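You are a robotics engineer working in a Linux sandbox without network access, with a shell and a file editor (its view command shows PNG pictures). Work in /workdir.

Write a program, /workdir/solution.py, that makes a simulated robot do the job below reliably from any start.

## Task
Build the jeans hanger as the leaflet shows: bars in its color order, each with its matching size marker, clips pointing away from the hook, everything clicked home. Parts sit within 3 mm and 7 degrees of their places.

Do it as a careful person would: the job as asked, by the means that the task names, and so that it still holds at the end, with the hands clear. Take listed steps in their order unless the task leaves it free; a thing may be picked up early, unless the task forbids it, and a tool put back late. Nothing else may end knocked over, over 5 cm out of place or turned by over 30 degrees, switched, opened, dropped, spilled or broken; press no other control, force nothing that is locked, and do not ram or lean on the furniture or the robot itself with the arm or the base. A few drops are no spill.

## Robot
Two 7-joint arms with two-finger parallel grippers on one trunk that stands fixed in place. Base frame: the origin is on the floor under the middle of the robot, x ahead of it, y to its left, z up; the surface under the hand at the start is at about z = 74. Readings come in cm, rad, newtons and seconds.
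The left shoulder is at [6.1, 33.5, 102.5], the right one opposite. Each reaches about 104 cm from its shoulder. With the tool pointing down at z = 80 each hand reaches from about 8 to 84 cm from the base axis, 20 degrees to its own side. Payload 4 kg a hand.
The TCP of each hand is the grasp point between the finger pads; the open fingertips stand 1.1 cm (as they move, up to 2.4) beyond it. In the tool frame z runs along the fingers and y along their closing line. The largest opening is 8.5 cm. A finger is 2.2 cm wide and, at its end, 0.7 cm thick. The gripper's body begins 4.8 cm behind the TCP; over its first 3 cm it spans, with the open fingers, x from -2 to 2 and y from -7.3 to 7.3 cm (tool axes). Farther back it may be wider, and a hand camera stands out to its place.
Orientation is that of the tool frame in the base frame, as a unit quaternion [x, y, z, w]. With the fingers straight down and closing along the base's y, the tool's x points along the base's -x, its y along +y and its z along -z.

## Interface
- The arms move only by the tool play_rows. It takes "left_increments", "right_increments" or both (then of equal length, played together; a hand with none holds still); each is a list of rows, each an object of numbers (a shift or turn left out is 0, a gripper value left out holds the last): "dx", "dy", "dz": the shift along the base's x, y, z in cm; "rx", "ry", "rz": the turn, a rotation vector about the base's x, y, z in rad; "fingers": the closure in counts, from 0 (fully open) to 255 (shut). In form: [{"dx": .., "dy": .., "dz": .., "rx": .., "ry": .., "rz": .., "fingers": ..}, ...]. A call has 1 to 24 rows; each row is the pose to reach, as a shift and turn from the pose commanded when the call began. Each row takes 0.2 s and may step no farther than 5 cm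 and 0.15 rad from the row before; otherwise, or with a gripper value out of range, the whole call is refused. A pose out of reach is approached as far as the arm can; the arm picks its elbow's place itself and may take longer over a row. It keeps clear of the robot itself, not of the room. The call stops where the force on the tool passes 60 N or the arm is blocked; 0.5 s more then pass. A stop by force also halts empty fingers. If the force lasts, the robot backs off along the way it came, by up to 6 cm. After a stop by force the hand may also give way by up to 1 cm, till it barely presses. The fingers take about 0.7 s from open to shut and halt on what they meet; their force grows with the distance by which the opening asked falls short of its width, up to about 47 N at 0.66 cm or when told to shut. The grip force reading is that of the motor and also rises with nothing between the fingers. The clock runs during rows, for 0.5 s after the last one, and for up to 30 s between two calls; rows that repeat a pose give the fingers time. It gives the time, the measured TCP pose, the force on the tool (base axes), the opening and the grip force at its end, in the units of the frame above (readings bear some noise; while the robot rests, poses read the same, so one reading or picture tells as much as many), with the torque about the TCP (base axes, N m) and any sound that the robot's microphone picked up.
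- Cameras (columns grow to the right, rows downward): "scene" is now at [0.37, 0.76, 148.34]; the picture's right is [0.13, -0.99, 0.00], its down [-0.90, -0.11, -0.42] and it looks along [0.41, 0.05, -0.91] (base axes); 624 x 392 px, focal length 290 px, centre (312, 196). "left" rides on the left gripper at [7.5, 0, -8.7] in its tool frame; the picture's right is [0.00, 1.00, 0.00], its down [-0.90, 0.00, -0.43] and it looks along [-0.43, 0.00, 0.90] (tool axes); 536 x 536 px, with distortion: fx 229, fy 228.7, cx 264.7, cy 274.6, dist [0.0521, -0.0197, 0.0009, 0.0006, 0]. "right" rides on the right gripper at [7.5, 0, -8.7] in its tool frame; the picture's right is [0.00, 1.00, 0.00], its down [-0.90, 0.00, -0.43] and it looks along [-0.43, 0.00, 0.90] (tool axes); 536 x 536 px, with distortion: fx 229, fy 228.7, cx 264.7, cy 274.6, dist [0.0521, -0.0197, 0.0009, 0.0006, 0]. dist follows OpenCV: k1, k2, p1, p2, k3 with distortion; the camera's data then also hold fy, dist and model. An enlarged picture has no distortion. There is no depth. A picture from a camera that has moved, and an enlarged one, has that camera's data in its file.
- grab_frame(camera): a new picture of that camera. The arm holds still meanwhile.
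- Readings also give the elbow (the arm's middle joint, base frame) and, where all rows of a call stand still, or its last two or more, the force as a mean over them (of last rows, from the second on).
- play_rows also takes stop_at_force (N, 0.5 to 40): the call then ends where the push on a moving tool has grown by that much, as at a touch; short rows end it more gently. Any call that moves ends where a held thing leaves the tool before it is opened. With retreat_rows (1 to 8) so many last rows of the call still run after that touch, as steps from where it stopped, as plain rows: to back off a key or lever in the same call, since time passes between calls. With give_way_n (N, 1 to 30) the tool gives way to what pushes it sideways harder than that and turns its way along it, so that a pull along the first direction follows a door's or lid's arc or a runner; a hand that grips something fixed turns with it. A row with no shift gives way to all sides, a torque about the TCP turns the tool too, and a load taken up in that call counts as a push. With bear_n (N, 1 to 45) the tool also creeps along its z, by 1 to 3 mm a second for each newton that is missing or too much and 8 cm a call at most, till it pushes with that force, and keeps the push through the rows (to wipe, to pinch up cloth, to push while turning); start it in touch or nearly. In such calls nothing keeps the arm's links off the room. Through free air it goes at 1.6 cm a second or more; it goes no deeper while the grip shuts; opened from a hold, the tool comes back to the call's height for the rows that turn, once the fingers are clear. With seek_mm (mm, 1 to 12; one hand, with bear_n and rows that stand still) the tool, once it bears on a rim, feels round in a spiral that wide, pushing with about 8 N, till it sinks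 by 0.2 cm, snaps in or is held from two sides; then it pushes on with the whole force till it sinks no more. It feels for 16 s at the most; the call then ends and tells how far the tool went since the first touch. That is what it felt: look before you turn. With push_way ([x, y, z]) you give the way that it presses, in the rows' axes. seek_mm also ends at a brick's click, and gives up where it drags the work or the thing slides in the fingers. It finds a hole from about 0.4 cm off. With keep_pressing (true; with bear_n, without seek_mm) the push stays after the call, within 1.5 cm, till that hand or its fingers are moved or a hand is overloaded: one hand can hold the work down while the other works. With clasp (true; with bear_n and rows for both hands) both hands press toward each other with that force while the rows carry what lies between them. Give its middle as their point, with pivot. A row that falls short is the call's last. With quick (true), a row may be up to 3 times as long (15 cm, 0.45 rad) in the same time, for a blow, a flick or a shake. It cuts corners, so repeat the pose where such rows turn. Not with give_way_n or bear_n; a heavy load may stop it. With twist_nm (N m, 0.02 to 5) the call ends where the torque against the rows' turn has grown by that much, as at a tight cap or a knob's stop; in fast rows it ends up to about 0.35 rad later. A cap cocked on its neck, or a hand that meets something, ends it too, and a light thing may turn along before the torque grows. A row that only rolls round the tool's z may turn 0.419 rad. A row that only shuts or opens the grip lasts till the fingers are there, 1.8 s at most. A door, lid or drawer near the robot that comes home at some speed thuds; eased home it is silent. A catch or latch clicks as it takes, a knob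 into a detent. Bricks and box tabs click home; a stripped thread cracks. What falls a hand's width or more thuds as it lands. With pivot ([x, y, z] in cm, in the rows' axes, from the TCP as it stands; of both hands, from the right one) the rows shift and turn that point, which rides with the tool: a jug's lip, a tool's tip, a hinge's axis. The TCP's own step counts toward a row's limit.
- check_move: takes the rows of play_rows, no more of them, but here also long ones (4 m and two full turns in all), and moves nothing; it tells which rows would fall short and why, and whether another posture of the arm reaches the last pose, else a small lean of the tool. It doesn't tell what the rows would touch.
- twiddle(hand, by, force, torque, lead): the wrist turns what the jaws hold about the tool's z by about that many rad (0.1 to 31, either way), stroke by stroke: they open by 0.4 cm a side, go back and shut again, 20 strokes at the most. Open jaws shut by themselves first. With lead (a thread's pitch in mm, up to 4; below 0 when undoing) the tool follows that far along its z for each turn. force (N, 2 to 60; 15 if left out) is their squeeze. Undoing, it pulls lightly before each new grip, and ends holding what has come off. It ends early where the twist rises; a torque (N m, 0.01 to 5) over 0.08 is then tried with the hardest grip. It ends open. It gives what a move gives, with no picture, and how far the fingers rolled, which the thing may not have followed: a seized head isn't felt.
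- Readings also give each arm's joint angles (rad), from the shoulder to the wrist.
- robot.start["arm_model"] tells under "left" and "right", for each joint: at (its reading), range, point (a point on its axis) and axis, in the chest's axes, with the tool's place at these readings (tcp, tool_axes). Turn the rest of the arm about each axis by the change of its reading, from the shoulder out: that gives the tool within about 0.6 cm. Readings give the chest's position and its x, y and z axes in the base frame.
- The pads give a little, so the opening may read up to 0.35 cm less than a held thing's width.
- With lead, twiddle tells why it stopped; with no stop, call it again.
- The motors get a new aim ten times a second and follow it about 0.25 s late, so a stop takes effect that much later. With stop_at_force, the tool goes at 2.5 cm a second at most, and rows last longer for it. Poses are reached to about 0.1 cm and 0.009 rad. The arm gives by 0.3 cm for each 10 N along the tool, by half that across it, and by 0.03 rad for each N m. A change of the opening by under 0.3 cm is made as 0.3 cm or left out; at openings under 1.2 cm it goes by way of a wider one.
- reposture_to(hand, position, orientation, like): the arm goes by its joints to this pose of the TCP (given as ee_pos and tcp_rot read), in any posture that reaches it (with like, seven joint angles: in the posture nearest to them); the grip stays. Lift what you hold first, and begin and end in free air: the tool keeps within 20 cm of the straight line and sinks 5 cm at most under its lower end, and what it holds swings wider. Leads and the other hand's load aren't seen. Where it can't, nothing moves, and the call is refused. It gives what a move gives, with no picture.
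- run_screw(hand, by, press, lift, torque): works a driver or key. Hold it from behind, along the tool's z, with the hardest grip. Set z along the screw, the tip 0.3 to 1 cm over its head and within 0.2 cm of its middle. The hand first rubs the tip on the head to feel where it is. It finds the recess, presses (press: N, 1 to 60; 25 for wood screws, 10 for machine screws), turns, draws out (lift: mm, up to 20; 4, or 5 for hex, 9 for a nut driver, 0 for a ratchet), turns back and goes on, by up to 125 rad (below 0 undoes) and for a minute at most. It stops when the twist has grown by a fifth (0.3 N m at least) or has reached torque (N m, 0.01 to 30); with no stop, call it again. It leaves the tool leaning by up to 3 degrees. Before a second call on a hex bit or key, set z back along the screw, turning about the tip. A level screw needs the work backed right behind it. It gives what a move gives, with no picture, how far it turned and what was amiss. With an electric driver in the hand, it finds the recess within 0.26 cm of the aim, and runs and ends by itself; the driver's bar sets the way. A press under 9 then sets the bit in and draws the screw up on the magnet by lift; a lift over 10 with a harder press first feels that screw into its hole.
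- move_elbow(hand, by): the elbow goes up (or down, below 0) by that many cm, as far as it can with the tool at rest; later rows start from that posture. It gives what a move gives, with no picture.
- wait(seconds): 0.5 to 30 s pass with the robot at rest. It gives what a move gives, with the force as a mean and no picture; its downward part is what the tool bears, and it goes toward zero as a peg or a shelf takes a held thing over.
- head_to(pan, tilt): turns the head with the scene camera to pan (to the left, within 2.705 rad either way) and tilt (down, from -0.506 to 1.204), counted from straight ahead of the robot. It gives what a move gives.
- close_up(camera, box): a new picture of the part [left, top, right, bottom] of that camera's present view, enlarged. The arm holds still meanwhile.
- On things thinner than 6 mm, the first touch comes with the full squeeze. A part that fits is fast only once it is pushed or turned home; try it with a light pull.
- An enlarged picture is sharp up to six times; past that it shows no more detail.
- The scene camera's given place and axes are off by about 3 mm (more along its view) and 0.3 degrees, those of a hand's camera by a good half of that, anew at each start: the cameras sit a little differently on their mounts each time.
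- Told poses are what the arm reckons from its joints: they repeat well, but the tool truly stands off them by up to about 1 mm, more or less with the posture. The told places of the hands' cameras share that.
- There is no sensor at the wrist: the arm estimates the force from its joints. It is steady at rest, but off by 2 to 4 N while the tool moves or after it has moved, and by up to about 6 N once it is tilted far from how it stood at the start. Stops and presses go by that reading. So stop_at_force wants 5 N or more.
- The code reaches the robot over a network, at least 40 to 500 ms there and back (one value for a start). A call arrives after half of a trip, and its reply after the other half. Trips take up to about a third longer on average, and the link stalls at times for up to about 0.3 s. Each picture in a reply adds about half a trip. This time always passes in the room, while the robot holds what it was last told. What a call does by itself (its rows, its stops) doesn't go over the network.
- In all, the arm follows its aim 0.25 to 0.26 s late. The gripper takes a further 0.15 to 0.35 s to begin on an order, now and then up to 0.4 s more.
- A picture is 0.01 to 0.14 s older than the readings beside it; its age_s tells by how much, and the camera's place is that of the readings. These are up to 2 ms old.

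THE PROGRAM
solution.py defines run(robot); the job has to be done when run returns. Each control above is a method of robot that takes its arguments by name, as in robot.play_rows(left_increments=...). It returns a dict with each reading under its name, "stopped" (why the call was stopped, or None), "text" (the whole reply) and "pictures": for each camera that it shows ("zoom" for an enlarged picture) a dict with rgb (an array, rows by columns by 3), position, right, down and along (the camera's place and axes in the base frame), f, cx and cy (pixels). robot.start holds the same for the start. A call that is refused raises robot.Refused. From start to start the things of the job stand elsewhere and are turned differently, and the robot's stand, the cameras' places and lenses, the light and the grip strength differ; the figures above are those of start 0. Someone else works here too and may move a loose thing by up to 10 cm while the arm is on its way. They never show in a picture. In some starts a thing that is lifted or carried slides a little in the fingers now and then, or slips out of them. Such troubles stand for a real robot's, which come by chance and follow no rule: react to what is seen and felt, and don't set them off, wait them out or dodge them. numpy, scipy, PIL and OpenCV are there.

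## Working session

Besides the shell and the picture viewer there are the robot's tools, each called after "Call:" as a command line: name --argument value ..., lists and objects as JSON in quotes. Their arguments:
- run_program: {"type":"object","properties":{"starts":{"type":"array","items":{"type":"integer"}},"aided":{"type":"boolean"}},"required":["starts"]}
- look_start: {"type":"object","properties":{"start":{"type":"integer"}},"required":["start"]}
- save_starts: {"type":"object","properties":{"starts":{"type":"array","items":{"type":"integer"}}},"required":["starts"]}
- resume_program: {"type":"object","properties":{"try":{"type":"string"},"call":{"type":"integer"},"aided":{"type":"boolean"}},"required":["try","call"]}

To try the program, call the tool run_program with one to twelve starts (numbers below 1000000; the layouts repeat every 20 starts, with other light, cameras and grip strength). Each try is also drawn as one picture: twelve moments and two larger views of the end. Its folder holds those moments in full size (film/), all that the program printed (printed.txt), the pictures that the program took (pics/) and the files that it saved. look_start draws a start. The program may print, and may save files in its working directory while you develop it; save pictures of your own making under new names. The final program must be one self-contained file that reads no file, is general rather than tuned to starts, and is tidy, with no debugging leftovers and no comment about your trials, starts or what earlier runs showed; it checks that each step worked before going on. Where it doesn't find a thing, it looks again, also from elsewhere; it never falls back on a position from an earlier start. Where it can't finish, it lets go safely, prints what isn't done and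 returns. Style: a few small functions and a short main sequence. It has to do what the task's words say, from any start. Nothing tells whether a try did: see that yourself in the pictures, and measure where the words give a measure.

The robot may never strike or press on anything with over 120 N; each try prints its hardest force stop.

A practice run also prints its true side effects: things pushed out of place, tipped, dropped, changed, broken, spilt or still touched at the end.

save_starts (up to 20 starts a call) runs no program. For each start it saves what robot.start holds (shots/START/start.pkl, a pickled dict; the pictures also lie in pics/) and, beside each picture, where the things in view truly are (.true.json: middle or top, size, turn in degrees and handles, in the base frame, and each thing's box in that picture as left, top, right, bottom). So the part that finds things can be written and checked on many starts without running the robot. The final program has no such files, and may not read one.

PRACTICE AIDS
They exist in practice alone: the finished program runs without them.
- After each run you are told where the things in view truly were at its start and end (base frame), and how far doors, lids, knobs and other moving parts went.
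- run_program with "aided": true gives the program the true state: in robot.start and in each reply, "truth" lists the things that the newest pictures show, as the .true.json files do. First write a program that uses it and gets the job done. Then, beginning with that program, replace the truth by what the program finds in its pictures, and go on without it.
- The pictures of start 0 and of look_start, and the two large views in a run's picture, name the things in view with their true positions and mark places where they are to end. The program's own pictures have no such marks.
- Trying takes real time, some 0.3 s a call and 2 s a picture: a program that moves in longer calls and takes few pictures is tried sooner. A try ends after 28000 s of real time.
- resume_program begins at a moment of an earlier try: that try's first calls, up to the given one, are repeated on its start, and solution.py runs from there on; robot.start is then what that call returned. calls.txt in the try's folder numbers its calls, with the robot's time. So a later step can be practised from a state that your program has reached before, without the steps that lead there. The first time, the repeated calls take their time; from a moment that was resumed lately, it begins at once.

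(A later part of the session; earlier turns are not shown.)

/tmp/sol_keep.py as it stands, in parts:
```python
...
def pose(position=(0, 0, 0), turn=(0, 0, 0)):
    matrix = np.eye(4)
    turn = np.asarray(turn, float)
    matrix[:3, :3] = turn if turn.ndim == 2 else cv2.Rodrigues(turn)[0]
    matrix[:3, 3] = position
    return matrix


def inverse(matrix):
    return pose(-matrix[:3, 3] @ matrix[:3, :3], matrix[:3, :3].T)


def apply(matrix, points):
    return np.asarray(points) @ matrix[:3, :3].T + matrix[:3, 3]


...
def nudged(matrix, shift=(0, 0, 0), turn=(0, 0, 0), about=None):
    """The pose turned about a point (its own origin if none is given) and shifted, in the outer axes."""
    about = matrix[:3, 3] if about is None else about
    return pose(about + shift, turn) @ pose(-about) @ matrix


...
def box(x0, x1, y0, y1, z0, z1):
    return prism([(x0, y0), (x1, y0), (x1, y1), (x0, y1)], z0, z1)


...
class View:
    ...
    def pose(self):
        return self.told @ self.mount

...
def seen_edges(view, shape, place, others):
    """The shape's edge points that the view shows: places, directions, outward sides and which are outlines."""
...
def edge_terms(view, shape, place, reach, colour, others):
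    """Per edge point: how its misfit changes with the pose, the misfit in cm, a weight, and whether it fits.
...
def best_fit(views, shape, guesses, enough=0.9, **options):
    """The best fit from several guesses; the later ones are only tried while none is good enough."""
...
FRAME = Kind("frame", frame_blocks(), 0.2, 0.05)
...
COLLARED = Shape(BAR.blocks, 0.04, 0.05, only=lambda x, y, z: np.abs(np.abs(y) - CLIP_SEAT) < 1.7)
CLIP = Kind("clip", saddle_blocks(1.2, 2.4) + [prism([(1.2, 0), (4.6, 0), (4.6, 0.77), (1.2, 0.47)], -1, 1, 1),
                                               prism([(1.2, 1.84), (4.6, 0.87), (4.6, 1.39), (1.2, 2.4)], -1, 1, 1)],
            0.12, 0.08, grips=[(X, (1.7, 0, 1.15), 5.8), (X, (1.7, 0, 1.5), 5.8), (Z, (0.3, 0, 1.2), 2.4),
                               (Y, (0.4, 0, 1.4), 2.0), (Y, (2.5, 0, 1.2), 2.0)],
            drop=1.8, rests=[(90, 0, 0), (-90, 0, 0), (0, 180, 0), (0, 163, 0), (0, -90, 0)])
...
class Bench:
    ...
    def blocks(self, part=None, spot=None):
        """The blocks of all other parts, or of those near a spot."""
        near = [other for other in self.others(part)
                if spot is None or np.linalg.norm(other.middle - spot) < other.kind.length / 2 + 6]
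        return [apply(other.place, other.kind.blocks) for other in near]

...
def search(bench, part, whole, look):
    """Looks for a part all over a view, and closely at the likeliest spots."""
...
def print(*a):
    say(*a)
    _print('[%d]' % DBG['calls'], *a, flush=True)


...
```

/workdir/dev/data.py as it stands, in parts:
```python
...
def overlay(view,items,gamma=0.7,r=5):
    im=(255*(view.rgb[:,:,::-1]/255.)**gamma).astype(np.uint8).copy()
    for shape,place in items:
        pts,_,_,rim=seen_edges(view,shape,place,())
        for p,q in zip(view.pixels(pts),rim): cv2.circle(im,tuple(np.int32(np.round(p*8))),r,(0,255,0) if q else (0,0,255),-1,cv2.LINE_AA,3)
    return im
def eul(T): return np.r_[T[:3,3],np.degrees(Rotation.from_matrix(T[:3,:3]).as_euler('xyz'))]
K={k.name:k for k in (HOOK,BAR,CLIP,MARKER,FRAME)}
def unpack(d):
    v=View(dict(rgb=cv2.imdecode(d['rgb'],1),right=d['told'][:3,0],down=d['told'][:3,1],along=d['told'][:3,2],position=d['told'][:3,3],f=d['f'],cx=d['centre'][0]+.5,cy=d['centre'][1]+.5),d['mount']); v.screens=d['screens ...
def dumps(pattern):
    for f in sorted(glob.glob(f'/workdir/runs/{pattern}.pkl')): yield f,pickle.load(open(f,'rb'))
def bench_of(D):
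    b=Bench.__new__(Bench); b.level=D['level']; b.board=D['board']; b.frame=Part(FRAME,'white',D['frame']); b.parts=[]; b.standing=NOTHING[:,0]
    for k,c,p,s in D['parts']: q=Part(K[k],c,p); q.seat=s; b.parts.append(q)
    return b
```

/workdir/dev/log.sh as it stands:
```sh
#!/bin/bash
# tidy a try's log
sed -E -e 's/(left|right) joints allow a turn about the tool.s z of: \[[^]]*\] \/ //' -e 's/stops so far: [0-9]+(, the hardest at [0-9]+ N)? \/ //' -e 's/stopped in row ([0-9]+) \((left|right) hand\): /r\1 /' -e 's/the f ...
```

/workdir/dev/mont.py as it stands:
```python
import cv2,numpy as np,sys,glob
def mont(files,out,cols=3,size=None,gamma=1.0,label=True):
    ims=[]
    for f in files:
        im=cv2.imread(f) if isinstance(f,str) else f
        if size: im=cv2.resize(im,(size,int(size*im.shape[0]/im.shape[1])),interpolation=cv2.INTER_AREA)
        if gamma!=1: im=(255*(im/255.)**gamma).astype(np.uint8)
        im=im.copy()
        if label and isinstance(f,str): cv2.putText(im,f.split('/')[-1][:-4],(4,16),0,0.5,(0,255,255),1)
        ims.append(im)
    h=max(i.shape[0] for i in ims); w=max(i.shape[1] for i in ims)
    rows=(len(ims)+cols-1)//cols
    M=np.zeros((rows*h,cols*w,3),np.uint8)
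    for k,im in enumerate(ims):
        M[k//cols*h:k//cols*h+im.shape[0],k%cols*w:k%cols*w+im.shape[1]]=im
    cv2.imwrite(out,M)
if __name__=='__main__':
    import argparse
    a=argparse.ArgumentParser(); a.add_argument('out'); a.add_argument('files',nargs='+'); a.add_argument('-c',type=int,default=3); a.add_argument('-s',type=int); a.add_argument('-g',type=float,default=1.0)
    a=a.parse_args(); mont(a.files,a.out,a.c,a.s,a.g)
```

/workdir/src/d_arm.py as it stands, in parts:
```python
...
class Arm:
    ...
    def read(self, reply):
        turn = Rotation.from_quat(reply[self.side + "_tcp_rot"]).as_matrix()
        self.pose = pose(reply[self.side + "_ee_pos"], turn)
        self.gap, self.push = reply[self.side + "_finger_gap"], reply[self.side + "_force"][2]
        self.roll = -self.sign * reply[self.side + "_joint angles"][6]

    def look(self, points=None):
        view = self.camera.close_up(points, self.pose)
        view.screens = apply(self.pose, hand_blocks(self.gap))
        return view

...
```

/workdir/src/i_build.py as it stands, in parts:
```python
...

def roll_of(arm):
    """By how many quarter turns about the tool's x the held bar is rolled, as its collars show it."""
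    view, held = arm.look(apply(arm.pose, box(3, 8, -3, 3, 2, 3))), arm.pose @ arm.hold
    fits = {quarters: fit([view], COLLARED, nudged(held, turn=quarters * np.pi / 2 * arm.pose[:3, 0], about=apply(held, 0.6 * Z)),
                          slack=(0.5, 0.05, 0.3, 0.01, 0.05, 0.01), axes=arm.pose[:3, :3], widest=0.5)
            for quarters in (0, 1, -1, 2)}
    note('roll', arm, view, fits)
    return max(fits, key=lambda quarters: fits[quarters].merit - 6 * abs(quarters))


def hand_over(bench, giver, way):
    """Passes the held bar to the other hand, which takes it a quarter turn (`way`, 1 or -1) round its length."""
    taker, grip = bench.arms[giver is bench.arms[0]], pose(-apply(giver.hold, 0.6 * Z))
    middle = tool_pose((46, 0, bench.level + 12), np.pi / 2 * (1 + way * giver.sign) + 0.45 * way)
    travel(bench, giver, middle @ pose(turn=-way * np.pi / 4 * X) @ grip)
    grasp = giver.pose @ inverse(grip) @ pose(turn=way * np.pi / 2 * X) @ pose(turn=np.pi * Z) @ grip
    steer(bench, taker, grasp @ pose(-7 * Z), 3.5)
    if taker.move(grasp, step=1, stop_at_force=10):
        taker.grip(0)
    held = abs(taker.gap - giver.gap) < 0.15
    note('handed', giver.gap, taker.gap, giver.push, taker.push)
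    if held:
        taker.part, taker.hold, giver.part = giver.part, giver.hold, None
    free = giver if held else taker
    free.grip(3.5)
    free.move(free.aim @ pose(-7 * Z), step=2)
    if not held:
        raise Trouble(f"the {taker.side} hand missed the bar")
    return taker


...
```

```bash
cd /workdir; dev/log.sh 019_start10 | awk -F'[][ ]' '$2>=566 && $2<=600' | cut -c1-170; echo; dev/log.sh 019_start19 | awk -F'[][ ]' '$2>=350 && $2<=385' | cut -c1-170; echo;  dev/log.sh 019_start8 | awk -F'[][ ]' '$2>=355 && $2<=390' | cut -c1-170; echo; dev/log.sh 019_start6 | grep -E "roll|handed|Looking" | cut -c1-170;  dev/log.sh 019_start14 | grep -E "roll|handed|Looking" | cut -c1-170
```

```text
[570 933s] held clip 0.98 [-0. 0.03 0.13 -1.49 0.11 -0.16] err [-0.15 0.09 -0.08] yaw -0 tilt 1/0 gap 5.81
[570 933s] sight 0.63 [-0.11 -0.03 -0.02 -0.09 0.02 0.06]
[571 939s] right {} z 81.99 f 1 gap 3.27 r20 the held thing left the tool; the commanded pose is now th
[572 942s] right {'stop_at_force': 6} z 79.34 f 2 gap 0.00 r12 touch
[575 946s] Looking again: the frame isn't where it was.
[579 957s] frame 0.89 [ 49.94 9.12 74.59 -0.02 0.02 -90.15] err [-0.06 -0.08 -0.01] yaw -0 tilt 0/0
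[584 957s] search yellow marker 0.65 [ 54.94 -44.76 75.73] 0.77
[585 957s] search yellow marker 0.56 [ 54.94 -39.16 75.73] 0.64
[591 980s] look black clip 1.69 [ 58.16 -19.09 74.45 0. -0. 36.15] err [-0.06 0.01 -0.15] yaw 0 tilt 0/0
[592 980s] TAKE black clip right seat cost 0.2 w 5.8 o 7.0 0 0 [ 59.54 -18.09 76.99] [58.34 -7.95 77.57]

[355 580s] settled 5 [0.01 0.03 0.03] [ 0. -0. -0.01]
[356 583s] right {'stop_at_force': 6} z 77.72 f 2 gap 5.80 r12 touch
[356 583s] height clip 0.20 off [0.01 0.01] turn [ 0.53 -0.22 -0.29] f 2
[358 586s] right {'bear_n': 28, } z 77.56 f 26 gap 5.80 heard: snap
[358 586s] height clip 0.04 off [ 0. -0.03] turn [ 0.19 -0.33 0.28] f 26
[360 590s] SEATED black clip True
[363 595s] look black clip 0.53 [ 42.83 -27.4 74.79 0. -0. 68.22] err [2.56 1.58 0.39] yaw 90 tilt 0/90
[363 595s] Looking again: the black clip isn't where it was.
[367 607s] frame 0.93 [ 39.94 9.52 74.62 0.02 0.08 -90.8 ] err [-0.06 0.02 0.02] yaw 0 tilt 0/0
[375 607s] search yellow marker 0.68 [ 45.06 -44.76 75.74] 0.74
[381 635s] look black clip 1.63 [ 25.76 -15.39 75.63 90. -0. 78.97] err [-0.04 -0.05 0.03] yaw -0 tilt 90/90
[382 635s] TAKE black clip right stage cost 1.0 w 5.8 o 7.0 -12 58 [ 27.54 -14.01 77.18] [ 46.67 -21.36 77.01]

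[355 517s] left {'bear_n': 28, } z 77.47 f 28 gap 5.81 heard: snap
[355 517s] height clip -0.02 off [-0.01 0.02] turn [ 0.07 -0.02 -0.25] f 28
[357 521s] SEATED black clip True
[361 527s] look black clip 1.63 [ 45.66 -20.22 75.54 90. 0. -64.87] err [ 0.1 0.13 -0.06] yaw 0 tilt 90/90
[362 527s] TAKE black clip left stage cost 1.8 w 5.8 o 7.0 -24 58 [ 44.37 -22.71 77.18] [ 47.06 -17.6 77.27]
[367 537s] Looking again: the fingers missed the black clip.
[372 550s] frame 0.87 [ 49.83 13.92 74.66 -0.02 -0.04 -90.31] err [0.03 0.02 0.06] yaw -0 tilt 0/0
[379 550s] search yellow marker 0.64 [ 55.27 -40.15 75.75] 0.79
[380 550s] search yellow marker 0.55 [ 54.94 -34.22 75.8 ] 0.87
[387 577s] look black clip 1.65 [ 52.6 -15.22 75.56 90. -0. -60.97] err [ 0.08 0.21 -0.04] yaw 0 tilt 90/90
[388 577s] TAKE black clip left stage cost 1.7 w 5.8 o 7.0 -24 58 [ 51.48 -17.79 77.19] [ 50.93 -15.39 77.27]

[111 174s] roll {0: (130, 0.83), 1: (41, 0.65), -1: (107, 0.82), 2: (148, 0.97)} err [-0.1 -0.03 -0.2 ] yaw -0 tilt 0/0
[117 196s] handed 1.2 1.2 -2.3 5.1
[120 199s] roll {0: (114, 0.84), 1: (163, 0.96), -1: (57, 0.7), 2: (32, 0.64)} err [-0.11 -0.23 0.18] yaw 0 tilt 45/45
[127 225s] handed 1.2 1.2 2.9 -3.1
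[130 228s] roll {0: (36, 0.64), 1: (40, 0.66), -1: (4, 0.56), 2: (16, 0.61)} err [-0.28 -0.17 0.01] yaw -0 tilt 45/45
[170 285s] roll {0: (198, 0.97), 1: (102, 0.84), -1: (100, 0.83), 2: (151, 0.98)} err [ 0.24 0. -0.11] yaw -0 tilt 0/0
[196 316s] roll {0: (195, 0.96), 1: (125, 0.9), -1: (135, 0.92), 2: (151, 0.98)} err [ 0.25 -0.01 -0.01] yaw -0 tilt 0/0
[239 367s] roll {0: (201, 0.98), 1: (121, 0.89), -1: (110, 0.86), 2: (149, 0.97)} err [ 0.23 -0.04 -0.13] yaw -0 tilt 0/0
[130 227s] roll {0: (208, 0.99), 1: (105, 0.83), -1: (121, 0.85), 2: (148, 0.97)} err [ 0.05 -0.01 -0.18] yaw -0 tilt 0/0
[155 258s] Looking again: the teal bar slipped out of the fingers.
[187 311s] roll {0: (180, 0.97), 1: (100, 0.83), -1: (101, 0.84), 2: (149, 0.97)} err [ 0.06 0.04 -0.03] yaw 0 tilt 0/0
[213 342s] roll {0: (191, 0.96), 1: (119, 0.89), -1: (128, 0.89), 2: (152, 0.99)} err [ 0.03 -0.04 0.06] yaw 0 tilt 0/0
[239 375s] roll {0: (66, 0.69), 1: (96, 0.79), -1: (72, 0.73), 2: (-66, 0.36)} err [-0.38 -0.03 -0.3 ] yaw 0 tilt 0/0
[245 397s] handed 1.2 1.2 2.7 2.1
[248 400s] roll {0: (-16, 0.51), 1: (72, 0.74), -1: (38, 0.66), 2: (12, 0.59)} err [-0.31 -0.19 0.03] yaw -0 tilt 45/45
[255 425s] handed 1.2 1.2 -0.4 2.3
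[258 428s] roll {0: (5, 0.56), 1: (38, 0.64), -1: (22, 0.61), 2: (-5, 0.54)} err [-0.29 -0.18 -0.04] yaw -0 tilt 45/45
[267 460s] handed 1.2 1.2 2.4 1.1
[270 463s] roll {0: (40, 0.65), 1: (75, 0.76), -1: (51, 0.68), 2: (25, 0.62)} err [-0.31 -0.26 -0.08] yaw -1 tilt 44/45
[277 488s] handed 1.2 1.2 -0.4 5.0
```

```bash
cd /workdir; cat dev/t_roll.py; sed -n 95,190p src/b_camera.py; ls runs/*/p*_roll.pkl | wc -l
```

```text
exec(open('/workdir/dev/data.py').read())
COLLARED=Shape(BAR.blocks,0.04,0.05,only=lambda x,y,z:np.abs(np.abs(y)-8.45)<1.7)
print(len(COLLARED.points))
R=collections.defaultdict(list)
for f,D in dumps(sys.argv[1]):
    if 'bar' not in D['name']: continue
    v=unpack(D['views'][1]); held=D['in_hand']; axes=D['tool'][:3,:3]
    r=[fit([v],COLLARED,held@nudged(np.eye(4),turn=k*np.pi/2*Y,about=0.6*Z),slack=(0.5,0.05,0.1,0.01,0.02,0.01),axes=axes,widest=0.25) for k in range(4)]
    rolled='start10' in f and 'purple' in D['name']
    if rolled and len(R[True])>5: continue
    R[rolled].append(0)
    print(f[18:-9],D['name'][:4],np.round([x.merit for x in r]),np.round([x.share for x in r],2))


def seen_edges(view, shape, place, others):
    """The shape's edge points that the view shows: places, directions, outward sides and which are outlines."""
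    eye = apply(inverse(place), view.pose[:3, 3])
    sight = unit(eye - shape.points)
    facing = np.array([np.sum(sight * shape.first, 1), np.sum(sight * shape.second, 1)])
    out, along = shape.first + shape.second, np.cross(shape.first, shape.second)
    across = unit(np.cross(along, sight))
    across *= np.sign(np.sum(across * out, 1, keepdims=True) + 1e-9)
    rim = facing.min(0) < 0.04
    corner = out / (1 + np.sum(shape.first * shape.second, 1, keepdims=True))
    points = apply(place, shape.points + shape.bevel * (np.where(rim[:, None], across, unit(out)) - corner))
    keep = np.flatnonzero((facing.max(0) > 0.04) & view.holds(view.pixels(points)))
    for blocks in (apply(place, shape.blocks), view.screens, *others):
        if len(keep) and len(blocks):
            starts = apply(place, shape.points[keep] + 0.01 * out[keep])
            keep = keep[~ray_blocked(planes_of(blocks), starts, view.pose[:3, 3])]
    return points[keep], along[keep] @ place[:3, :3].T, across[keep] @ place[:3, :3].T, rim[keep]


def find_edges(image, pixels, normals, span):
    """Searches across predicted edges for the image's own: their offsets in pixels and their contrasts.

    In an image of one channel only edges count that fall along the normal."""
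    steps = np.arange(-span - 2, span + 3)
    line = pixels[:, None] + steps[:, None] * normals[:, None]
    sideways = normals[:, None, ::-1] * (1.5, -1.5)
    profile = sum(sample(image, line + k * sideways) for k in (-1, 0, 1)) / 3
    fall = profile[:, :-2] - profile[:, 2:]
    slope = np.linalg.norm(fall, axis=2) if image.ndim == 3 else np.maximum(fall, 0) / 3
    before, here, after = slope[:, :-2], slope[:, 1:-1], slope[:, 2:]
    merit = np.where((here >= before) & (here > after), np.sqrt(here), 0) * np.exp(-(steps[2:-2] / span) ** 2)
    pick = np.arange(len(pixels)), merit.argmax(1)
    bend = np.minimum(before[pick] - 2 * here[pick] + after[pick], -1e-6)
    offset = steps[2:-2][pick[1]] + np.clip(0.5 * (before[pick] - after[pick]) / bend, -0.5, 0.5)
    return offset, np.where(merit[pick] > 0, here[pick], 0)


def edge_terms(view, shape, place, reach, colour, others):
    """Per edge point: how its misfit changes with the pose, the misfit in cm, a weight, and whether it fits.

    With a colour only the outline of that colour is sought."""
    points, along, across, rim = seen_edges(view, shape, place, others)
    if len(points) < 10:
        return np.zeros((1, 6)), np.zeros(1), np.zeros(1), np.zeros(1, bool)
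    pixels, scale = view.pixels(points), view.scale(points.mean(0))
    normals = unit(view.pixels(points + 0.01 * along) - pixels)[:, ::-1] * (1, -1)
    slopes = np.stack([np.sum((view.pixels(points + 0.01 * e) - pixels) * normals, 1) for e in (X, Y, Z)], 1)
    outward = np.sign(np.sum(slopes * across, 1, keepdims=True))
    normals, slopes = normals * outward, slopes * outward * 100 / scale
    span = max(2, round(reach * scale))
    offset, contrast = find_edges(view.colours[colour] if colour else view.tone, pixels, normals, span)
    weight = ramp(contrast, 0.012, 0.07) * np.where(rim, 1, 0 if colour else 0.5)
    weight /= (1 + (offset / ((0.7 if colour else 0.4) * span)) ** 2) * (0.05 ** 2 + (1.5 / scale) ** 2)
    fits = (np.abs(offset) < 0.5 + 0.03 * scale) & (contrast > 0.015)
    return np.hstack([slopes, np.cross(points - apply(place, shape.middle), slopes)]), offset / scale, weight, fits


Fit = collections.namedtuple("Fit", "place share merit")
NO_FIT = Fit(np.eye(4), 0, -np.inf)


def fit(views, shape, place, colour=None, slack=(1, 1, 0.5, 0.3, 0.3, 0.3), others=(), widest=0.7, axes=np.eye(3)):
    """Moves a shape onto its edges in the views, first onto the outline of its colour if one is given.

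    `slack` is how far the guess may be off along and about the `axes` (cm, rad). Gives the pose, the share of the
    edges that fit, and a merit that grows with their number."""
    guess, basis = place, np.kron(np.eye(2), axes)
    stiffness = basis / np.square(slack) @ basis.T
    for reach in (0.7, 0.5, 0.35, 0.25, 0.2, 0.15, 0.1, 0.08, 0.06):
        if reach > widest:
            continue
        terms = [edge_terms(view, shape, place, reach, colour if reach > 0.2 else None, others) for view in views]
        slopes, offsets, weights, fits = map(np.concatenate, zip(*terms))
        middle = apply(place, shape.middle)
        drift = np.r_[middle - apply(guess, shape.middle), turn_between(guess, place)]
        damping = np.diag([30, 30, 300, 300, 300, 100]) * (reach > 0.4)
        step = np.linalg.solve(stiffness + damping + slopes.T @ (slopes * weights[:, None]),
                               slopes.T @ (weights * offsets) - stiffness @ drift)
        place = nudged(place, step[:3], step[3:], middle)
    return Fit(place, fits.mean(), np.sum(fits - 0.55))


def best_fit(views, shape, guesses, enough=0.9, **options):
    """The best fit from several guesses; the later ones are only tried while none is good enough."""
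    best = NO_FIT
    for guess in guesses:
        best = max(best, fit(views, shape, guess, **options), key=lambda result: result.merit)
        if best.share >= enough:
            break
    return best


def around(place, distance):
    return [place] + [nudged(place, distance * np.array([np.cos(a), np.sin(a), 0])) for a in np.arange(8) * np.pi * 0.75]
65
```

```bash
cd /workdir; cat > dev/t_roll.py <<'E'
exec(open('/workdir/dev/data.py').read())
for f,D in dumps(sys.argv[1]):
    v=unpack(D['view']); tool=D['tool']; held=tool@D['hold']; out=[]
    for shifts in ((0,),(0,0.3,-0.3,0.6,-0.6)):
        fits={q:best_fit([v],COLLARED,[nudged(held,s*tool[:3,0],q*np.pi/2*tool[:3,0],apply(held,0.6*Z)) for s in shifts],0.95,slack=(0.5,0.05,0.3,0.01,0.05,0.01),axes=tool[:3,:3],widest=0.5) for q in (0,1,-1,2)}
        q=max(fits,key=lambda q:fits[q].merit-6*abs(q))
        out.append((q,[round(x.merit) for x in fits.values()],[round(float(x.share),2) for x in fits.values()]))
    if out[0][0] or out[1][0] or out[1][2][0]<0.93: print(f[14:-9],out[0][:2],out[1])
E
python3 dev/t_roll.py '01*/p*_roll'
```

```text
018_start0/p0080 (1, [70, 173, 41, 42]) (1, [70, 173, 42, 42], [0.7, 0.98, 0.67, 0.67])
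018_start0/p0091 (2, [127, 39, 66, 157]) (2, [127, 41, 67, 157], [0.82, 0.66, 0.72, 1.0])
018_start0/p0110 (2, [118, 51, 57, 155]) (2, [118, 51, 57, 155], [0.8, 0.68, 0.69, 0.99])
018_start0/p0119 (-1, [112, 93, 174, 78]) (-1, [123, 95, 174, 78], [0.81, 0.79, 0.99, 0.77])
018_start0/p0168 (-1, [109, 74, 148, 60]) (-1, [109, 74, 148, 60], [0.78, 0.73, 0.92, 0.72])
018_start0/p0179 (2, [123, -23, 66, 154]) (2, [123, 9, 66, 154], [0.81, 0.57, 0.71, 0.99])
018_start0/p0198 (2, [121, 63, 67, 157]) (2, [121, 63, 67, 157], [0.81, 0.71, 0.72, 1.0])
018_start0/p0207 (-1, [150, 139, 173, 82]) (-1, [150, 139, 173, 82], [0.87, 0.91, 0.98, 0.79])
019_start14/p0239 (1, [66, 96, 72, -66]) (0, [147, 124, 141, 151], [0.92, 0.86, 0.9, 0.98])
019_start14/p0248 (1, [-16, 72, 38, 12]) (1, [44, 168, 73, 42], [0.64, 0.97, 0.73, 0.67])
019_start14/p0258 (1, [5, 38, 22, -5]) (0, [141, 111, 101, 119], [0.85, 0.86, 0.84, 0.98])
019_start14/p0270 (1, [40, 75, 51, 25]) (1, [49, 170, 58, 42], [0.67, 0.97, 0.7, 0.67])
019_start6/p0111 (2, [130, 41, 107, 148]) (0, [170, 99, 107, 148], [0.91, 0.83, 0.82, 0.97])
019_start6/p0120 (1, [114, 163, 57, 32]) (1, [114, 163, 57, 38], [0.84, 0.96, 0.7, 0.66])
019_start6/p0130 (0, [36, 40, 4, 16]) (0, [132, 104, 63, 112], [0.88, 0.84, 0.73, 0.96])
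```

```bash
cd /workdir; rm -f /tmp/m.png; cat > /tmp/t3.py <<'E'
exec(open('/workdir/dev/data.py').read())
ims=[]
for pat in ('019_start14/p0239_roll','019_start14/p0258_roll','019_start14/p0130_roll'):
  for f,D in dumps(pat):
    v=unpack(D['view']); tool=D['tool']; held=tool@D['hold']
    fits={q:best_fit([v],COLLARED,[nudged(held,s*tool[:3,0],q*np.pi/2*tool[:3,0],apply(held,0.6*Z)) for s in (0,0.3,-0.3,0.6,-0.6)],0.95,slack=(0.5,0.05,0.3,0.01,0.05,0.01),axes=tool[:3,:3],widest=0.5) for q in (0,2)}
    for q in fits: print(q,fits[q].share,eul(inverse(tool)@pose(apply(fits[q].place,0.6*Z)))[:3])
    ims.append(overlay(v,[(COLLARED,fits[0].place)],r=4))
cv2.imwrite('/tmp/m.png',np.hstack(ims))
E
python3 /tmp/t3.py
```

```text
0 0.9215189873417722 [-2.729 -0.062  2.303]
2 0.9827586206896551 [-2.737 -0.05   2.167]
0 0.851931330472103 [-2.713  0.012  3.221]
2 0.9818181818181818 [-2.713  0.024  2.369]
0 0.9914893617021276 [-3.195 -0.071  2.195]
2 0.9714285714285714 [-3.204 -0.056  2.231]
```

View /tmp/m.png

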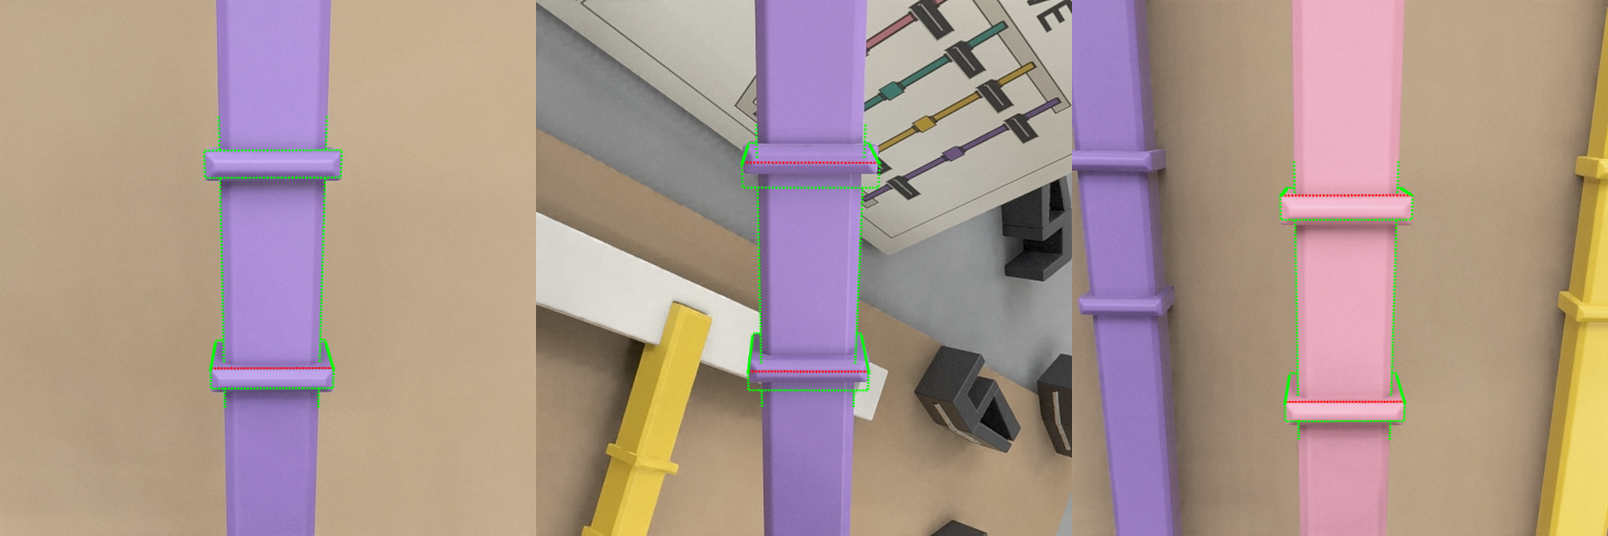

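```bash
cd /workdir; python3 - <<'E'
p='src/i_build.py'; s=open(p).read()
a=s.index('def roll_of('); b=s.index('def hand_over(')
s=s[:a]+'''def roll_of(arm):
    """By how many quarter turns about the tool's x the held bar is rolled, as its collars show it."""
    view, axes = arm.look(apply(arm.pose, box(3, 8, -3, 3, 2, 3))), arm.pose[:3, :3]

    def rolled(place, quarters):
        return nudged(place, turn=quarters * np.pi / 2 * axes[:, 0], about=apply(place, 0.6 * Z))

    def fit_rolls(places):
        return {quarters: best_fit([view], COLLARED, [rolled(place, quarters) for place in places], 0.95,
                                   slack=(0.5, 0.05, 0.3, 0.01, 0.05, 0.01), axes=axes, widest=0.5) for quarters in (0, 1, -1, 2)}

    rough = fit_rolls([nudged(arm.pose @ arm.hold, slide * axes[:, 0]) for slide in (0, 0.3, -0.3, 0.6, -0.6, 0.9, -0.9)])
    clearest = max(rough, key=lambda quarters: rough[quarters].share)
    fits = fit_rolls([rolled(rough[clearest].place, -clearest)])
    note('roll', arm, view, fits)
    return max(fits, key=lambda quarters: fits[quarters].merit - 6 * abs(quarters))


'''+s[b:]
open(p,'w').write(s)
E
cat > dev/t_roll.py <<'E'
exec(open('/workdir/dev/data.py').read())
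def note(tag,arm,view,fits): global FITS; FITS=fits
for f,D in dumps(sys.argv[1]):
    class arm: pose=D['tool']; hold=D['hold']; look=lambda *a: unpack(D['view'])
    t=time.time(); q=roll_of(arm); m=sorted(x.merit-6*abs(k) for k,x in FITS.items())
    if q or m[-1]-m[-2]<30: print(f[14:-9],q,[round(x.merit) for x in FITS.values()],[round(float(x.share),2) for x in FITS.values()],'%.1f'%(time.time()-t))
E
python3 dev/t_roll.py '01*/p*_roll'; ls runs/019_start10/*sight*
```

```text
018_start0/p0080 1 [77, 173, 43, 40] [0.71, 0.98, 0.66, 0.66] 0.7
018_start0/p0091 2 [127, -23, 63, 155] [0.82, 0.49, 0.71, 0.99] 0.7
018_start0/p0110 2 [117, 59, 54, 155] [0.8, 0.7, 0.68, 0.99] 0.7
018_start0/p0119 -1 [134, 92, 174, 75] [0.84, 0.78, 0.99, 0.76] 0.7
018_start0/p0130 2 [127, 85, 64, 148] [0.82, 0.79, 0.73, 0.97] 0.5
018_start0/p0168 -1 [108, 71, 156, 67] [0.78, 0.73, 0.94, 0.74] 0.8
018_start0/p0179 2 [122, 49, 67, 153] [0.81, 0.67, 0.72, 0.99] 0.7
018_start0/p0198 2 [122, 65, 64, 157] [0.81, 0.71, 0.71, 1.0] 0.7
018_start0/p0207 -1 [151, 142, 174, 81] [0.87, 0.9, 0.98, 0.78] 0.6
019_start14/p0248 1 [36, 165, -5, -12] [0.63, 0.96, 0.54, 0.52] 0.9
019_start14/p0258 0 [135, 107, 100, 119] [0.89, 0.85, 0.83, 0.98] 1.0
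019_start14/p0270 1 [62, 160, -3, -2] [0.68, 0.95, 0.54, 0.54] 0.9
019_start6/p0111 0 [158, 98, 102, 149] [0.95, 0.83, 0.84, 0.97] 0.8
019_start6/p0120 1 [104, 169, 17, 32] [0.81, 0.97, 0.59, 0.64] 0.8
runs/019_start10/d0449_sight.jpg
runs/019_start10/d0506_sight.jpg
runs/019_start10/d0570_sight.jpg
runs/019_start10/d0601_sight.jpg
runs/019_start10/p0449_sight.pkl
runs/019_start10/p0506_sight.pkl
runs/019_start10/p0570_sight.pkl
runs/019_start10/p0601_sight.pkl
```

```bash
cd /workdir; cat > /tmp/t3.py <<'E'
exec(open('/workdir/dev/data.py').read())
TRUE={'018_start0/p0080':1,'018_start0/p0091':2,'018_start0/p0110':2,'018_start0/p0119':-1,'018_start0/p0168':-1,'018_start0/p0179':2,'018_start0/p0198':2,'018_start0/p0207':-1,'019_start14/p0248':1,'019_start14/p0270':1,'019_start6/p0120':1}
data=[(f[14:-9],unpack(D['view']),D['tool'],D['tool']@D['hold']) for f,D in dumps('01*/p*_roll')]
for zs,pitch,widest,step in ((0.3,0.05,0.25,0.2),(0.1,0.02,0.25,0.2),(0.05,0.01,0.25,0.2),(0.1,0.02,0.35,0.3)):
    res=[];t=time.time()
    for f,v,tool,held in data:
        sl=sorted(np.arange(-4,5)*step,key=abs)
        fits={q:best_fit([v],COLLARED,[nudged(held,s*tool[:3,0],q*np.pi/2*tool[:3,0],apply(held,0.6*Z)) for s in sl],0.97,slack=(0.5,0.05,zs,0.01,pitch,0.01),axes=tool[:3,:3],widest=widest) for q in (0,1,-1,2)}
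        k=TRUE.get(f,0); sc={q:fits[q].merit-6*abs(q) for q in fits}
        res.append((round(sc[k]-max(sc[q] for q in sc if q!=k)),k,f[4:],round(float(fits[k].share),2)))
    print(zs,pitch,widest,'%.1f'%((time.time()-t)/len(data)),sorted(res)[:7])
E
python3 /tmp/t3.py
```

```text
0.3 0.05 0.25 0.5 [(-85, 1, 'start14/p0248', 0.75), (-1, 0, 'start6/p0111', 0.89), (7, 0, 'start14/p0258', 0.89), (18, -1, 'start0/p0207', 0.98), (19, 2, 'start0/p0091', 1.0), (19, 2, 'start0/p0179', 0.99), (24, 2, 'start0/p0198', 1.0)]
0.1 0.02 0.25 0.5 [(10, 1, 'start14/p0248', 0.95), (17, 0, 'start14/p0258', 0.92), (19, 2, 'start0/p0091', 1.0), (22, 2, 'start0/p0179', 0.99), (23, 2, 'start0/p0198', 1.0), (24, -1, 'start0/p0207', 0.98), (26, 0, 'start3/p0145', 0.91)]
0.05 0.01 0.25 0.6 [(5, 1, 'start14/p0248', 0.94), (18, -1, 'start0/p0207', 0.98), (21, 2, 'start0/p0179', 0.99), (23, 0, 'start0/p0159', 0.9), (24, 2, 'start0/p0110', 0.99), (24, 2, 'start0/p0198', 1.0), (25, 0, 'start0/p0136', 0.9)]
0.1 0.02 0.35 0.7 [(14, 0, 'start6/p0130', 0.89), (20, 0, 'start14/p0258', 0.9), (20, 2, 'start0/p0091', 1.0), (22, 2, 'start0/p0179', 0.99), (24, 2, 'start0/p0198', 1.0), (26, -1, 'start0/p0207', 0.98), (26, 0, 'start0/p0130', 0.91)]
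```

View /workdir/runs/019_start10/d0570_sight.jpg

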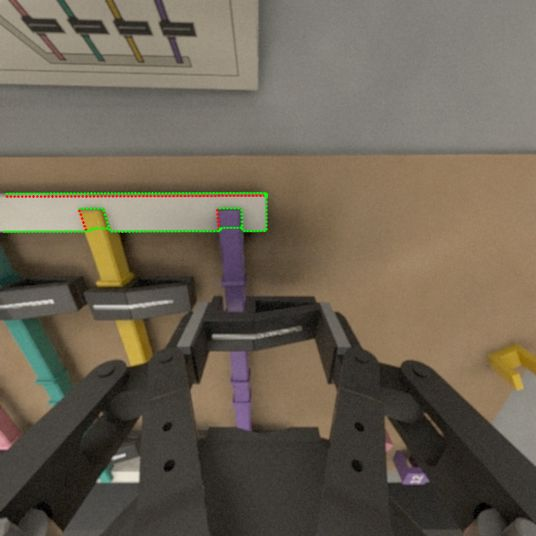

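```bash
cd /workdir; python3 - <<'E'
import glob,re,numpy as np,collections
S=collections.defaultdict(list)
for f in glob.glob('runs/01[69]_*/log.txt'):
    kind=None
    for l in open(f):
        m=re.search(r'\]\s+(held|sight|bar) (\w+ )?(\d\.\d+)',l)
        if m:
            if m.group(1)=='held': kind=m.group(2)
            S[(kind,m.group(1))].append(float(m.group(3)))
for k,v in sorted(S.items()): print(k,len(v),np.percentile(v,[0,2,10,50]).round(2))
E
python3 - <<'E'
exec(open('/workdir/dev/data.py').read())
for f,D in dumps('019_start10/p0570_sight'):
    for v in map(unpack,D['views']):
        b=bench_of(D); cover=[apply(D['tool']@D['hold'],CLIP.blocks)]
        sl,off,w,fits=edge_terms(v,FRAME,D['found'],0.06,None,cover+b.blocks(b.frame))
        pts,_,_,rim=seen_edges(v,FRAME,D['found'],cover+b.blocks(b.frame))
        print(len(fits),fits.mean()); L=apply(inverse(D['found']),pts).round(1)
        print(collections.Counter((float(p[1]),float(p[2]),bool(r),bool(k)) for p,r,k in zip(L,rim,fits)).most_common(8))
E
```

```text
('bar ', 'held') 125 [0.65 0.7  0.74 0.88]
('bar ', 'sight') 125 [0.8  0.88 0.91 0.97]
('clip ', 'bar') 155 [0.71 0.76 0.79 0.89]
('clip ', 'held') 156 [0.87 0.94 0.96 0.98]
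('clip ', 'sight') 156 [0.63 0.71 0.76 0.93]
('hook ', 'held') 23 [0.8  0.81 0.83 0.97]
('hook ', 'sight') 23 [0.88 0.89 0.92 0.96]
('marker ', 'bar') 71 [0.3  0.83 0.88 0.99]
('marker ', 'held') 73 [0.7  0.75 0.83 0.93]
('marker ', 'sight') 73 [0.61 0.64 0.73 0.92]
245 0.5755102040816327
[((14.7, 1.6, False, False), 69), ((12.8, 1.6, True, True), 61), ((14.7, 0.0, True, True), 44), ((14.7, 0.0, True, False), 33), ((14.1, 1.6, True, True), 13), ((14.2, 1.6, True, True), 1), ((14.4, 1.6, True, True), 1), ((14.6, 1.6, True, True), 1)]
41 0.975609756097561
[((12.8, 1.6, True, True), 19), ((14.1, 1.6, True, True), 6), ((14.2, 1.6, True, True), 1), ((14.4, 1.6, True, True), 1), ((12.9, 1.6, False, True), 1), ((13.1, 1.6, False, True), 1), ((13.3, 1.6, False, True), 1), ((13.5, 1.6, False, True), 1)]
```

```bash
cd /workdir; grep -B3 -A6 -E "  bar 0\.[0-5]" runs/01[69]_*/log.txt | cut -c1-190; grep -E "held marker 0.7|held bar 0.6" runs/01[69]_*/log.txt | cut -c1-170
```

```text
runs/016_start5/log.txt-[787 1243s]   height marker 1.83 off [0.45 0.22] turn [ 0.53 -0.17  1.42] f 6
runs/016_start5/log.txt-[790 1244s]   held marker 0.86 [  0.01  -0.2   -0.05 -18.52   0.11   0.14]  gap 2.28
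runs/016_start5/log.txt-[790 1244s]   sight 0.89 [ 0.06  0.27  0.08 -0.03  0.03  0.22]
runs/016_start5/log.txt:[790 1244s]   bar 0.30 [ 0.03  0.04 -0.   -0.   -0.    0.02]
runs/016_start5/log.txt-[793 1245s]   held marker 0.83 [-0.    0.05 -0.03 -0.22 -0.    0.12]  gap 2.28
runs/016_start5/log.txt-[793 1245s]   sight 0.73 [-0.38  0.04  0.03 -0.04  0.01 -0.04]
runs/016_start5/log.txt-[793 1245s]   bar 0.90 [ 0.03  0.02  0.   -0.    0.   -0.04]
runs/016_start5/log.txt-[800 1252s]     settled 5 [-0.08  0.01 -0.03] [-0.    0.    0.01]
runs/016_start5/log.txt-[801 1254s]     right {'stop_at_force': 6} z 79.31 f 2 gap 2.28 stopped in row 7 (right hand): the force on the tool changed by as much as was asked; the 
runs/016_start5/log.txt-[801 1254s]   height marker 1.39 off [-0.52  0.01] turn [-0.36 -0.14  0.26] f 2
runs/016_start10/log.txt:[1139 1734s]   held bar 0.65 [-0.02 -0.6   0.49 -1.74 -0.14  0.  ] err [-0.28 -0.05 -0.24] yaw -1 tilt 2/89 gap 1.22
runs/016_start5/log.txt:[806 1264s]   held marker 0.76 [ 0.04  0.02 -0.    0.21 -0.04 -0.18]  gap 2.28
runs/016_start5/log.txt:[903 1427s]   held marker 0.75 [ 0.03  0.09 -0.03 -1.5   0.41  0.08]  gap 2.31
runs/016_start5/log.txt:[916 1456s]   held marker 0.78 [  0.01  -0.26   0.2  -17.68  -0.07   0.31]  gap 2.31
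runs/019_start3/log.txt:[603 1158s]   held marker 0.70 [-0.12 -0.4   0.2  -2.88  0.3  -0.26] err [ 0.33 -0.13  0.25] yaw 0 tilt 3/0 gap 2.28
```

```bash
cd /workdir; dev/log.sh 019_start3 | awk -F'[][ ]' '$2>=590 && $2<=640' | cut -c1-170; ls runs/019_start3/d060*
```

```text
[590 1138s] SEATED black clip True
[593 1142s] look pink marker 1.87 [ 26.15 -15.09 74.57 -0. -0. 2.02] err [-0.05 0.01 -0.03] yaw 0 tilt 0/0
[594 1142s] TAKE pink marker left seat cost 0.3 w 2.3 o 3.5 0 0 [ 26.15 -15.09 77.57] [40.35 15.87 78.07]
[603 1158s] held marker 0.70 [-0.12 -0.4 0.2 -2.88 0.3 -0.26] err [ 0.33 -0.13 0.25] yaw 0 tilt 3/0 gap 2.28
[603 1158s] sight 0.98 [ 0.02 0.08 -0. -0.05 -0.04 -0.02]
[603 1158s] bar 0.97 [-0.01 0.02 0. 0. 0. 0.03]
[610 1167s] settled 5 [ 0.01 -0. -0.02] [-0. 0. -0.]
[611 1168s] left {'stop_at_force': 6} z 79.88 f 1 gap 2.28 r3 touch
[611 1168s] height marker 2.07 off [-0.1 -0. ] turn [ 0.07 -0.06 0.22] f 1
[612 1171s] height marker 2.06 off [-0.08 0.01] turn [0.18 0.05 0.22] f 10
[613 1178s] left {'bear_n': 10, 'seek_mm': 2.5} z 78.09 f -1 gap 2.28 went [0.3, 0.08, -1.79] / heard: snap / r1 it sank and bears again, or is held from two sides; the c
[613 1178s] height marker 0.28 off [ 0.29 -0.1 ] turn [-0.53 -3.04 -0.46] f -1
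[615 1181s] SEATED pink marker True
[621 1201s] look teal marker 1.75 [ 41.57 -23.96 74.59 0. -0. 150.41] err [-0.03 -0.06 -0.01] yaw -1 tilt 0/0
[622 1201s] TAKE teal marker right seat cost 0.1 w 2.3 o 3.5 0 0 [ 41.57 -23.96 77.59] [40.35 8.35 78.07]
[631 1216s] held marker 0.97 [ 0. -0.01 0.08 -0.69 -0.01 0.04] err [ 0.02 -0.06 -0. ] yaw 0 tilt 1/0 gap 2.28
[631 1216s] sight 0.85 [-0.17 0.08 -0.04 0.04 -0.01 -0.35]
[631 1216s] bar 0.99 [-0.02 -0.01 0. -0. 0. -0.02]
[638 1225s] settled 5 [ 0.04 -0.02 0.04] [0.01 0. 0. ]
[639 1228s] height marker 0.14 off [ 0.03 -0. ] turn [ 0.29 -0.24 0.28] f 5
runs/019_start3/d0603_held.jpg
```

View /workdir/runs/019_start3/d0603_held.jpg

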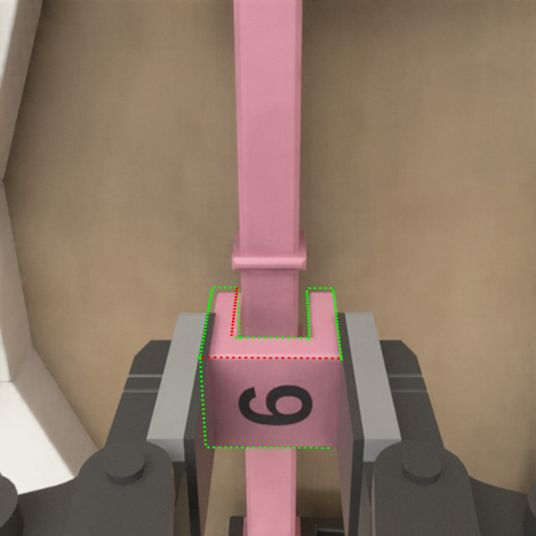

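```bash
cd /workdir; cat > dev/t_held.py <<'E'
exec(open('/workdir/dev/data.py').read())
data=[]
for f,D in dumps('019_*/p*_held'):
    kind=K[D['name'].split()[1]]
    c=[t for t in D['truth'] if kind.name in t['name'] and ('hanger' in t['name'] or 'size' in t['name'])]
    mid=(kind.cloud.min(0)+kind.cloud.max(0))/2
    t=min(c,key=lambda t:np.linalg.norm(t['centre']-apply(D['in_hand'],mid)))
    if np.linalg.norm(t['centre']-apply(D['in_hand'],mid))<1.5: data.append((f[14:-9],kind,[unpack(v) for v in D['views']],D['tool'],D['hold'],np.array(t['centre']),mid))
for slack in eval(sys.argv[1]):
    E=collections.defaultdict(list)
    for f,kind,views,tool,hold,true,mid in data:
        axes,held=tool[:3,:3],tool@hold
        guesses=[nudged(held,0.5*axes@way,turn*axes[:,1],apply(tool,2*Z)) for turn in (0,0.15,-0.15) for way in (0*X,X,-X,Z,-Z)]
        found=best_fit(views,kind,guesses,0.93,slack=slack,axes=axes,widest=0.5)
        E[kind.name].append(np.r_[(apply(found.place,mid)-true)@axes,found.share])
    print(slack)
    for k,v in E.items():
        v=np.array(v); print('  ',k,len(v),'mean',v.mean(0).round(2),'sd',v[:,:3].std(0).round(3),'max',np.abs(v[:,:3]-v[:,:3].mean(0)).max(0).round(2),'minshare %.2f'%v[:,3].min())
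E
export OMP_NUM_THREADS=1; python3 dev/t_held.py '[(0.5,0.05,0.5,0.01,0.2,0.01),(0.5,0.15,0.5,0.01,0.2,0.01)]' > /tmp/a.txt & python3 dev/t_held.py '[(0.15,0.1,0.15,0.01,0.1,0.01),(0.25,0.1,0.25,0.02,0.1,0.02)]' > /tmp/b.txt; wait; cat /tmp/a.txt /tmp/b.txt
```

```text
(0.5, 0.05, 0.5, 0.01, 0.2, 0.01)
   hook 12 mean [-0.03 -0.04  0.04  0.95] sd [0.086 0.065 0.101] max [0.21 0.15 0.28] minshare 0.83
   bar 49 mean [ 0.16 -0.    0.08  0.89] sd [0.073 0.115 0.096] max [0.19 0.25 0.26] minshare 0.83
   clip 88 mean [ 0.02 -0.03 -0.07  0.97] sd [0.079 0.062 0.096] max [0.21 0.24 0.24] minshare 0.87
   marker 14 mean [-0.02 -0.03  0.    0.93] sd [0.125 0.075 0.125] max [0.35 0.15 0.26] minshare 0.70
(0.5, 0.15, 0.5, 0.01, 0.2, 0.01)
   hook 12 mean [-0.04 -0.05  0.04  0.95] sd [0.088 0.071 0.104] max [0.22 0.14 0.28] minshare 0.83
   bar 49 mean [ 0.15 -0.    0.07  0.9 ] sd [0.073 0.124 0.095] max [0.19 0.27 0.24] minshare 0.82
   clip 88 mean [ 0.02 -0.03 -0.07  0.98] sd [0.079 0.065 0.096] max [0.21 0.26 0.23] minshare 0.87
   marker 14 mean [-0.02 -0.03 -0.    0.93] sd [0.127 0.078 0.126] max [0.36 0.16 0.27] minshare 0.69
(0.15, 0.1, 0.15, 0.01, 0.1, 0.01)
   hook 12 mean [-0.04 -0.05  0.06  0.95] sd [0.082 0.07  0.081] max [0.19 0.15 0.14] minshare 0.83
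   bar 49 mean [ 0.16 -0.    0.09  0.89] sd [0.073 0.122 0.102] max [0.19 0.27 0.27] minshare 0.81
   clip 88 mean [ 0.01 -0.03 -0.07  0.98] sd [0.081 0.064 0.098] max [0.22 0.25 0.24] minshare 0.92
   marker 14 mean [-0.03 -0.03  0.01  0.93] sd [0.141 0.078 0.139] max [0.39 0.16 0.3 ] minshare 0.70
(0.25, 0.1, 0.25, 0.02, 0.1, 0.02)
   hook 12 mean [-0.03 -0.05  0.03  0.95] sd [0.087 0.075 0.114] max [0.2  0.15 0.25] minshare 0.84
   bar 49 mean [ 0.16 -0.    0.1   0.9 ] sd [0.073 0.122 0.071] max [0.19 0.26 0.19] minshare 0.82
   clip 88 mean [ 0.02 -0.02 -0.07  0.98] sd [0.079 0.064 0.096] max [0.21 0.25 0.23] minshare 0.93
   marker 14 mean [-0.02 -0.03  0.    0.94] sd [0.132 0.079 0.132] max [0.37 0.16 0.27] minshare 0.70
```

```bash
cd /workdir; python3 - <<'E'
s=open('dev/t_held.py').read()
s=s.replace("for slack in eval(sys.argv[1]):","slack=(0.5,0.05,0.5,0.01,0.2,0.01)\nfor widest in eval(sys.argv[1]):").replace("widest=0.5)","widest=widest)").replace("print(slack)","print(widest)").replace("0.5*axes@way","0.35*axes@way")
open('/tmp/t_held2.py','w').write(s)
E
export OMP_NUM_THREADS=1; python3 /tmp/t_held2.py '[0.35,0.15]' > /tmp/a.txt & python3 /tmp/t_held2.py '[0.25,0.2]' > /tmp/b.txt; wait; cat /tmp/a.txt /tmp/b.txt
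```

```text
0.35
   hook 12 mean [-0.03 -0.04  0.04  0.95] sd [0.085 0.064 0.102] max [0.21 0.14 0.28] minshare 0.83
   bar 49 mean [ 0.15 -0.    0.08  0.89] sd [0.075 0.114 0.096] max [0.2  0.25 0.26] minshare 0.76
   clip 88 mean [ 0.02 -0.03 -0.07  0.98] sd [0.08  0.063 0.096] max [0.21 0.24 0.24] minshare 0.93
   marker 14 mean [-0.02 -0.03  0.    0.93] sd [0.117 0.076 0.12 ] max [0.32 0.15 0.23] minshare 0.72
0.15
   hook 12 mean [-0.02 -0.04  0.02  0.92] sd [0.083 0.059 0.097] max [0.2  0.14 0.26] minshare 0.80
   bar 49 mean [ 0.15 -0.01  0.03  0.83] sd [0.089 0.1   0.171] max [0.21 0.22 0.74] minshare 0.37
   clip 88 mean [ 0.01 -0.03 -0.07  0.97] sd [0.081 0.061 0.1  ] max [0.21 0.23 0.27] minshare 0.85
   marker 14 mean [-0.01 -0.03 -0.02  0.9 ] sd [0.144 0.063 0.151] max [0.43 0.1  0.4 ] minshare 0.66
0.25
   hook 12 mean [-0.03 -0.04  0.03  0.94] sd [0.082 0.062 0.098] max [0.21 0.14 0.27] minshare 0.79
   bar 49 mean [ 0.15 -0.    0.08  0.89] sd [0.077 0.114 0.098] max [0.2  0.25 0.28] minshare 0.71
   clip 88 mean [ 0.02 -0.03 -0.07  0.98] sd [0.08  0.062 0.096] max [0.21 0.24 0.24] minshare 0.93
   marker 14 mean [-0.03 -0.03  0.01  0.93] sd [0.114 0.076 0.122] max [0.3  0.15 0.23] minshare 0.74
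0.2
   hook 12 mean [-0.03 -0.04  0.02  0.93] sd [0.082 0.061 0.099] max [0.2  0.14 0.27] minshare 0.78
   bar 49 mean [ 0.15 -0.    0.06  0.88] sd [0.081 0.112 0.104] max [0.19 0.24 0.33] minshare 0.64
   clip 88 mean [ 0.02 -0.03 -0.07  0.97] sd [0.08  0.062 0.098] max [0.21 0.25 0.24] minshare 0.93
   marker 14 mean [-0.02 -0.03  0.    0.93] sd [0.112 0.075 0.117] max [0.31 0.14 0.23] minshare 0.74
```

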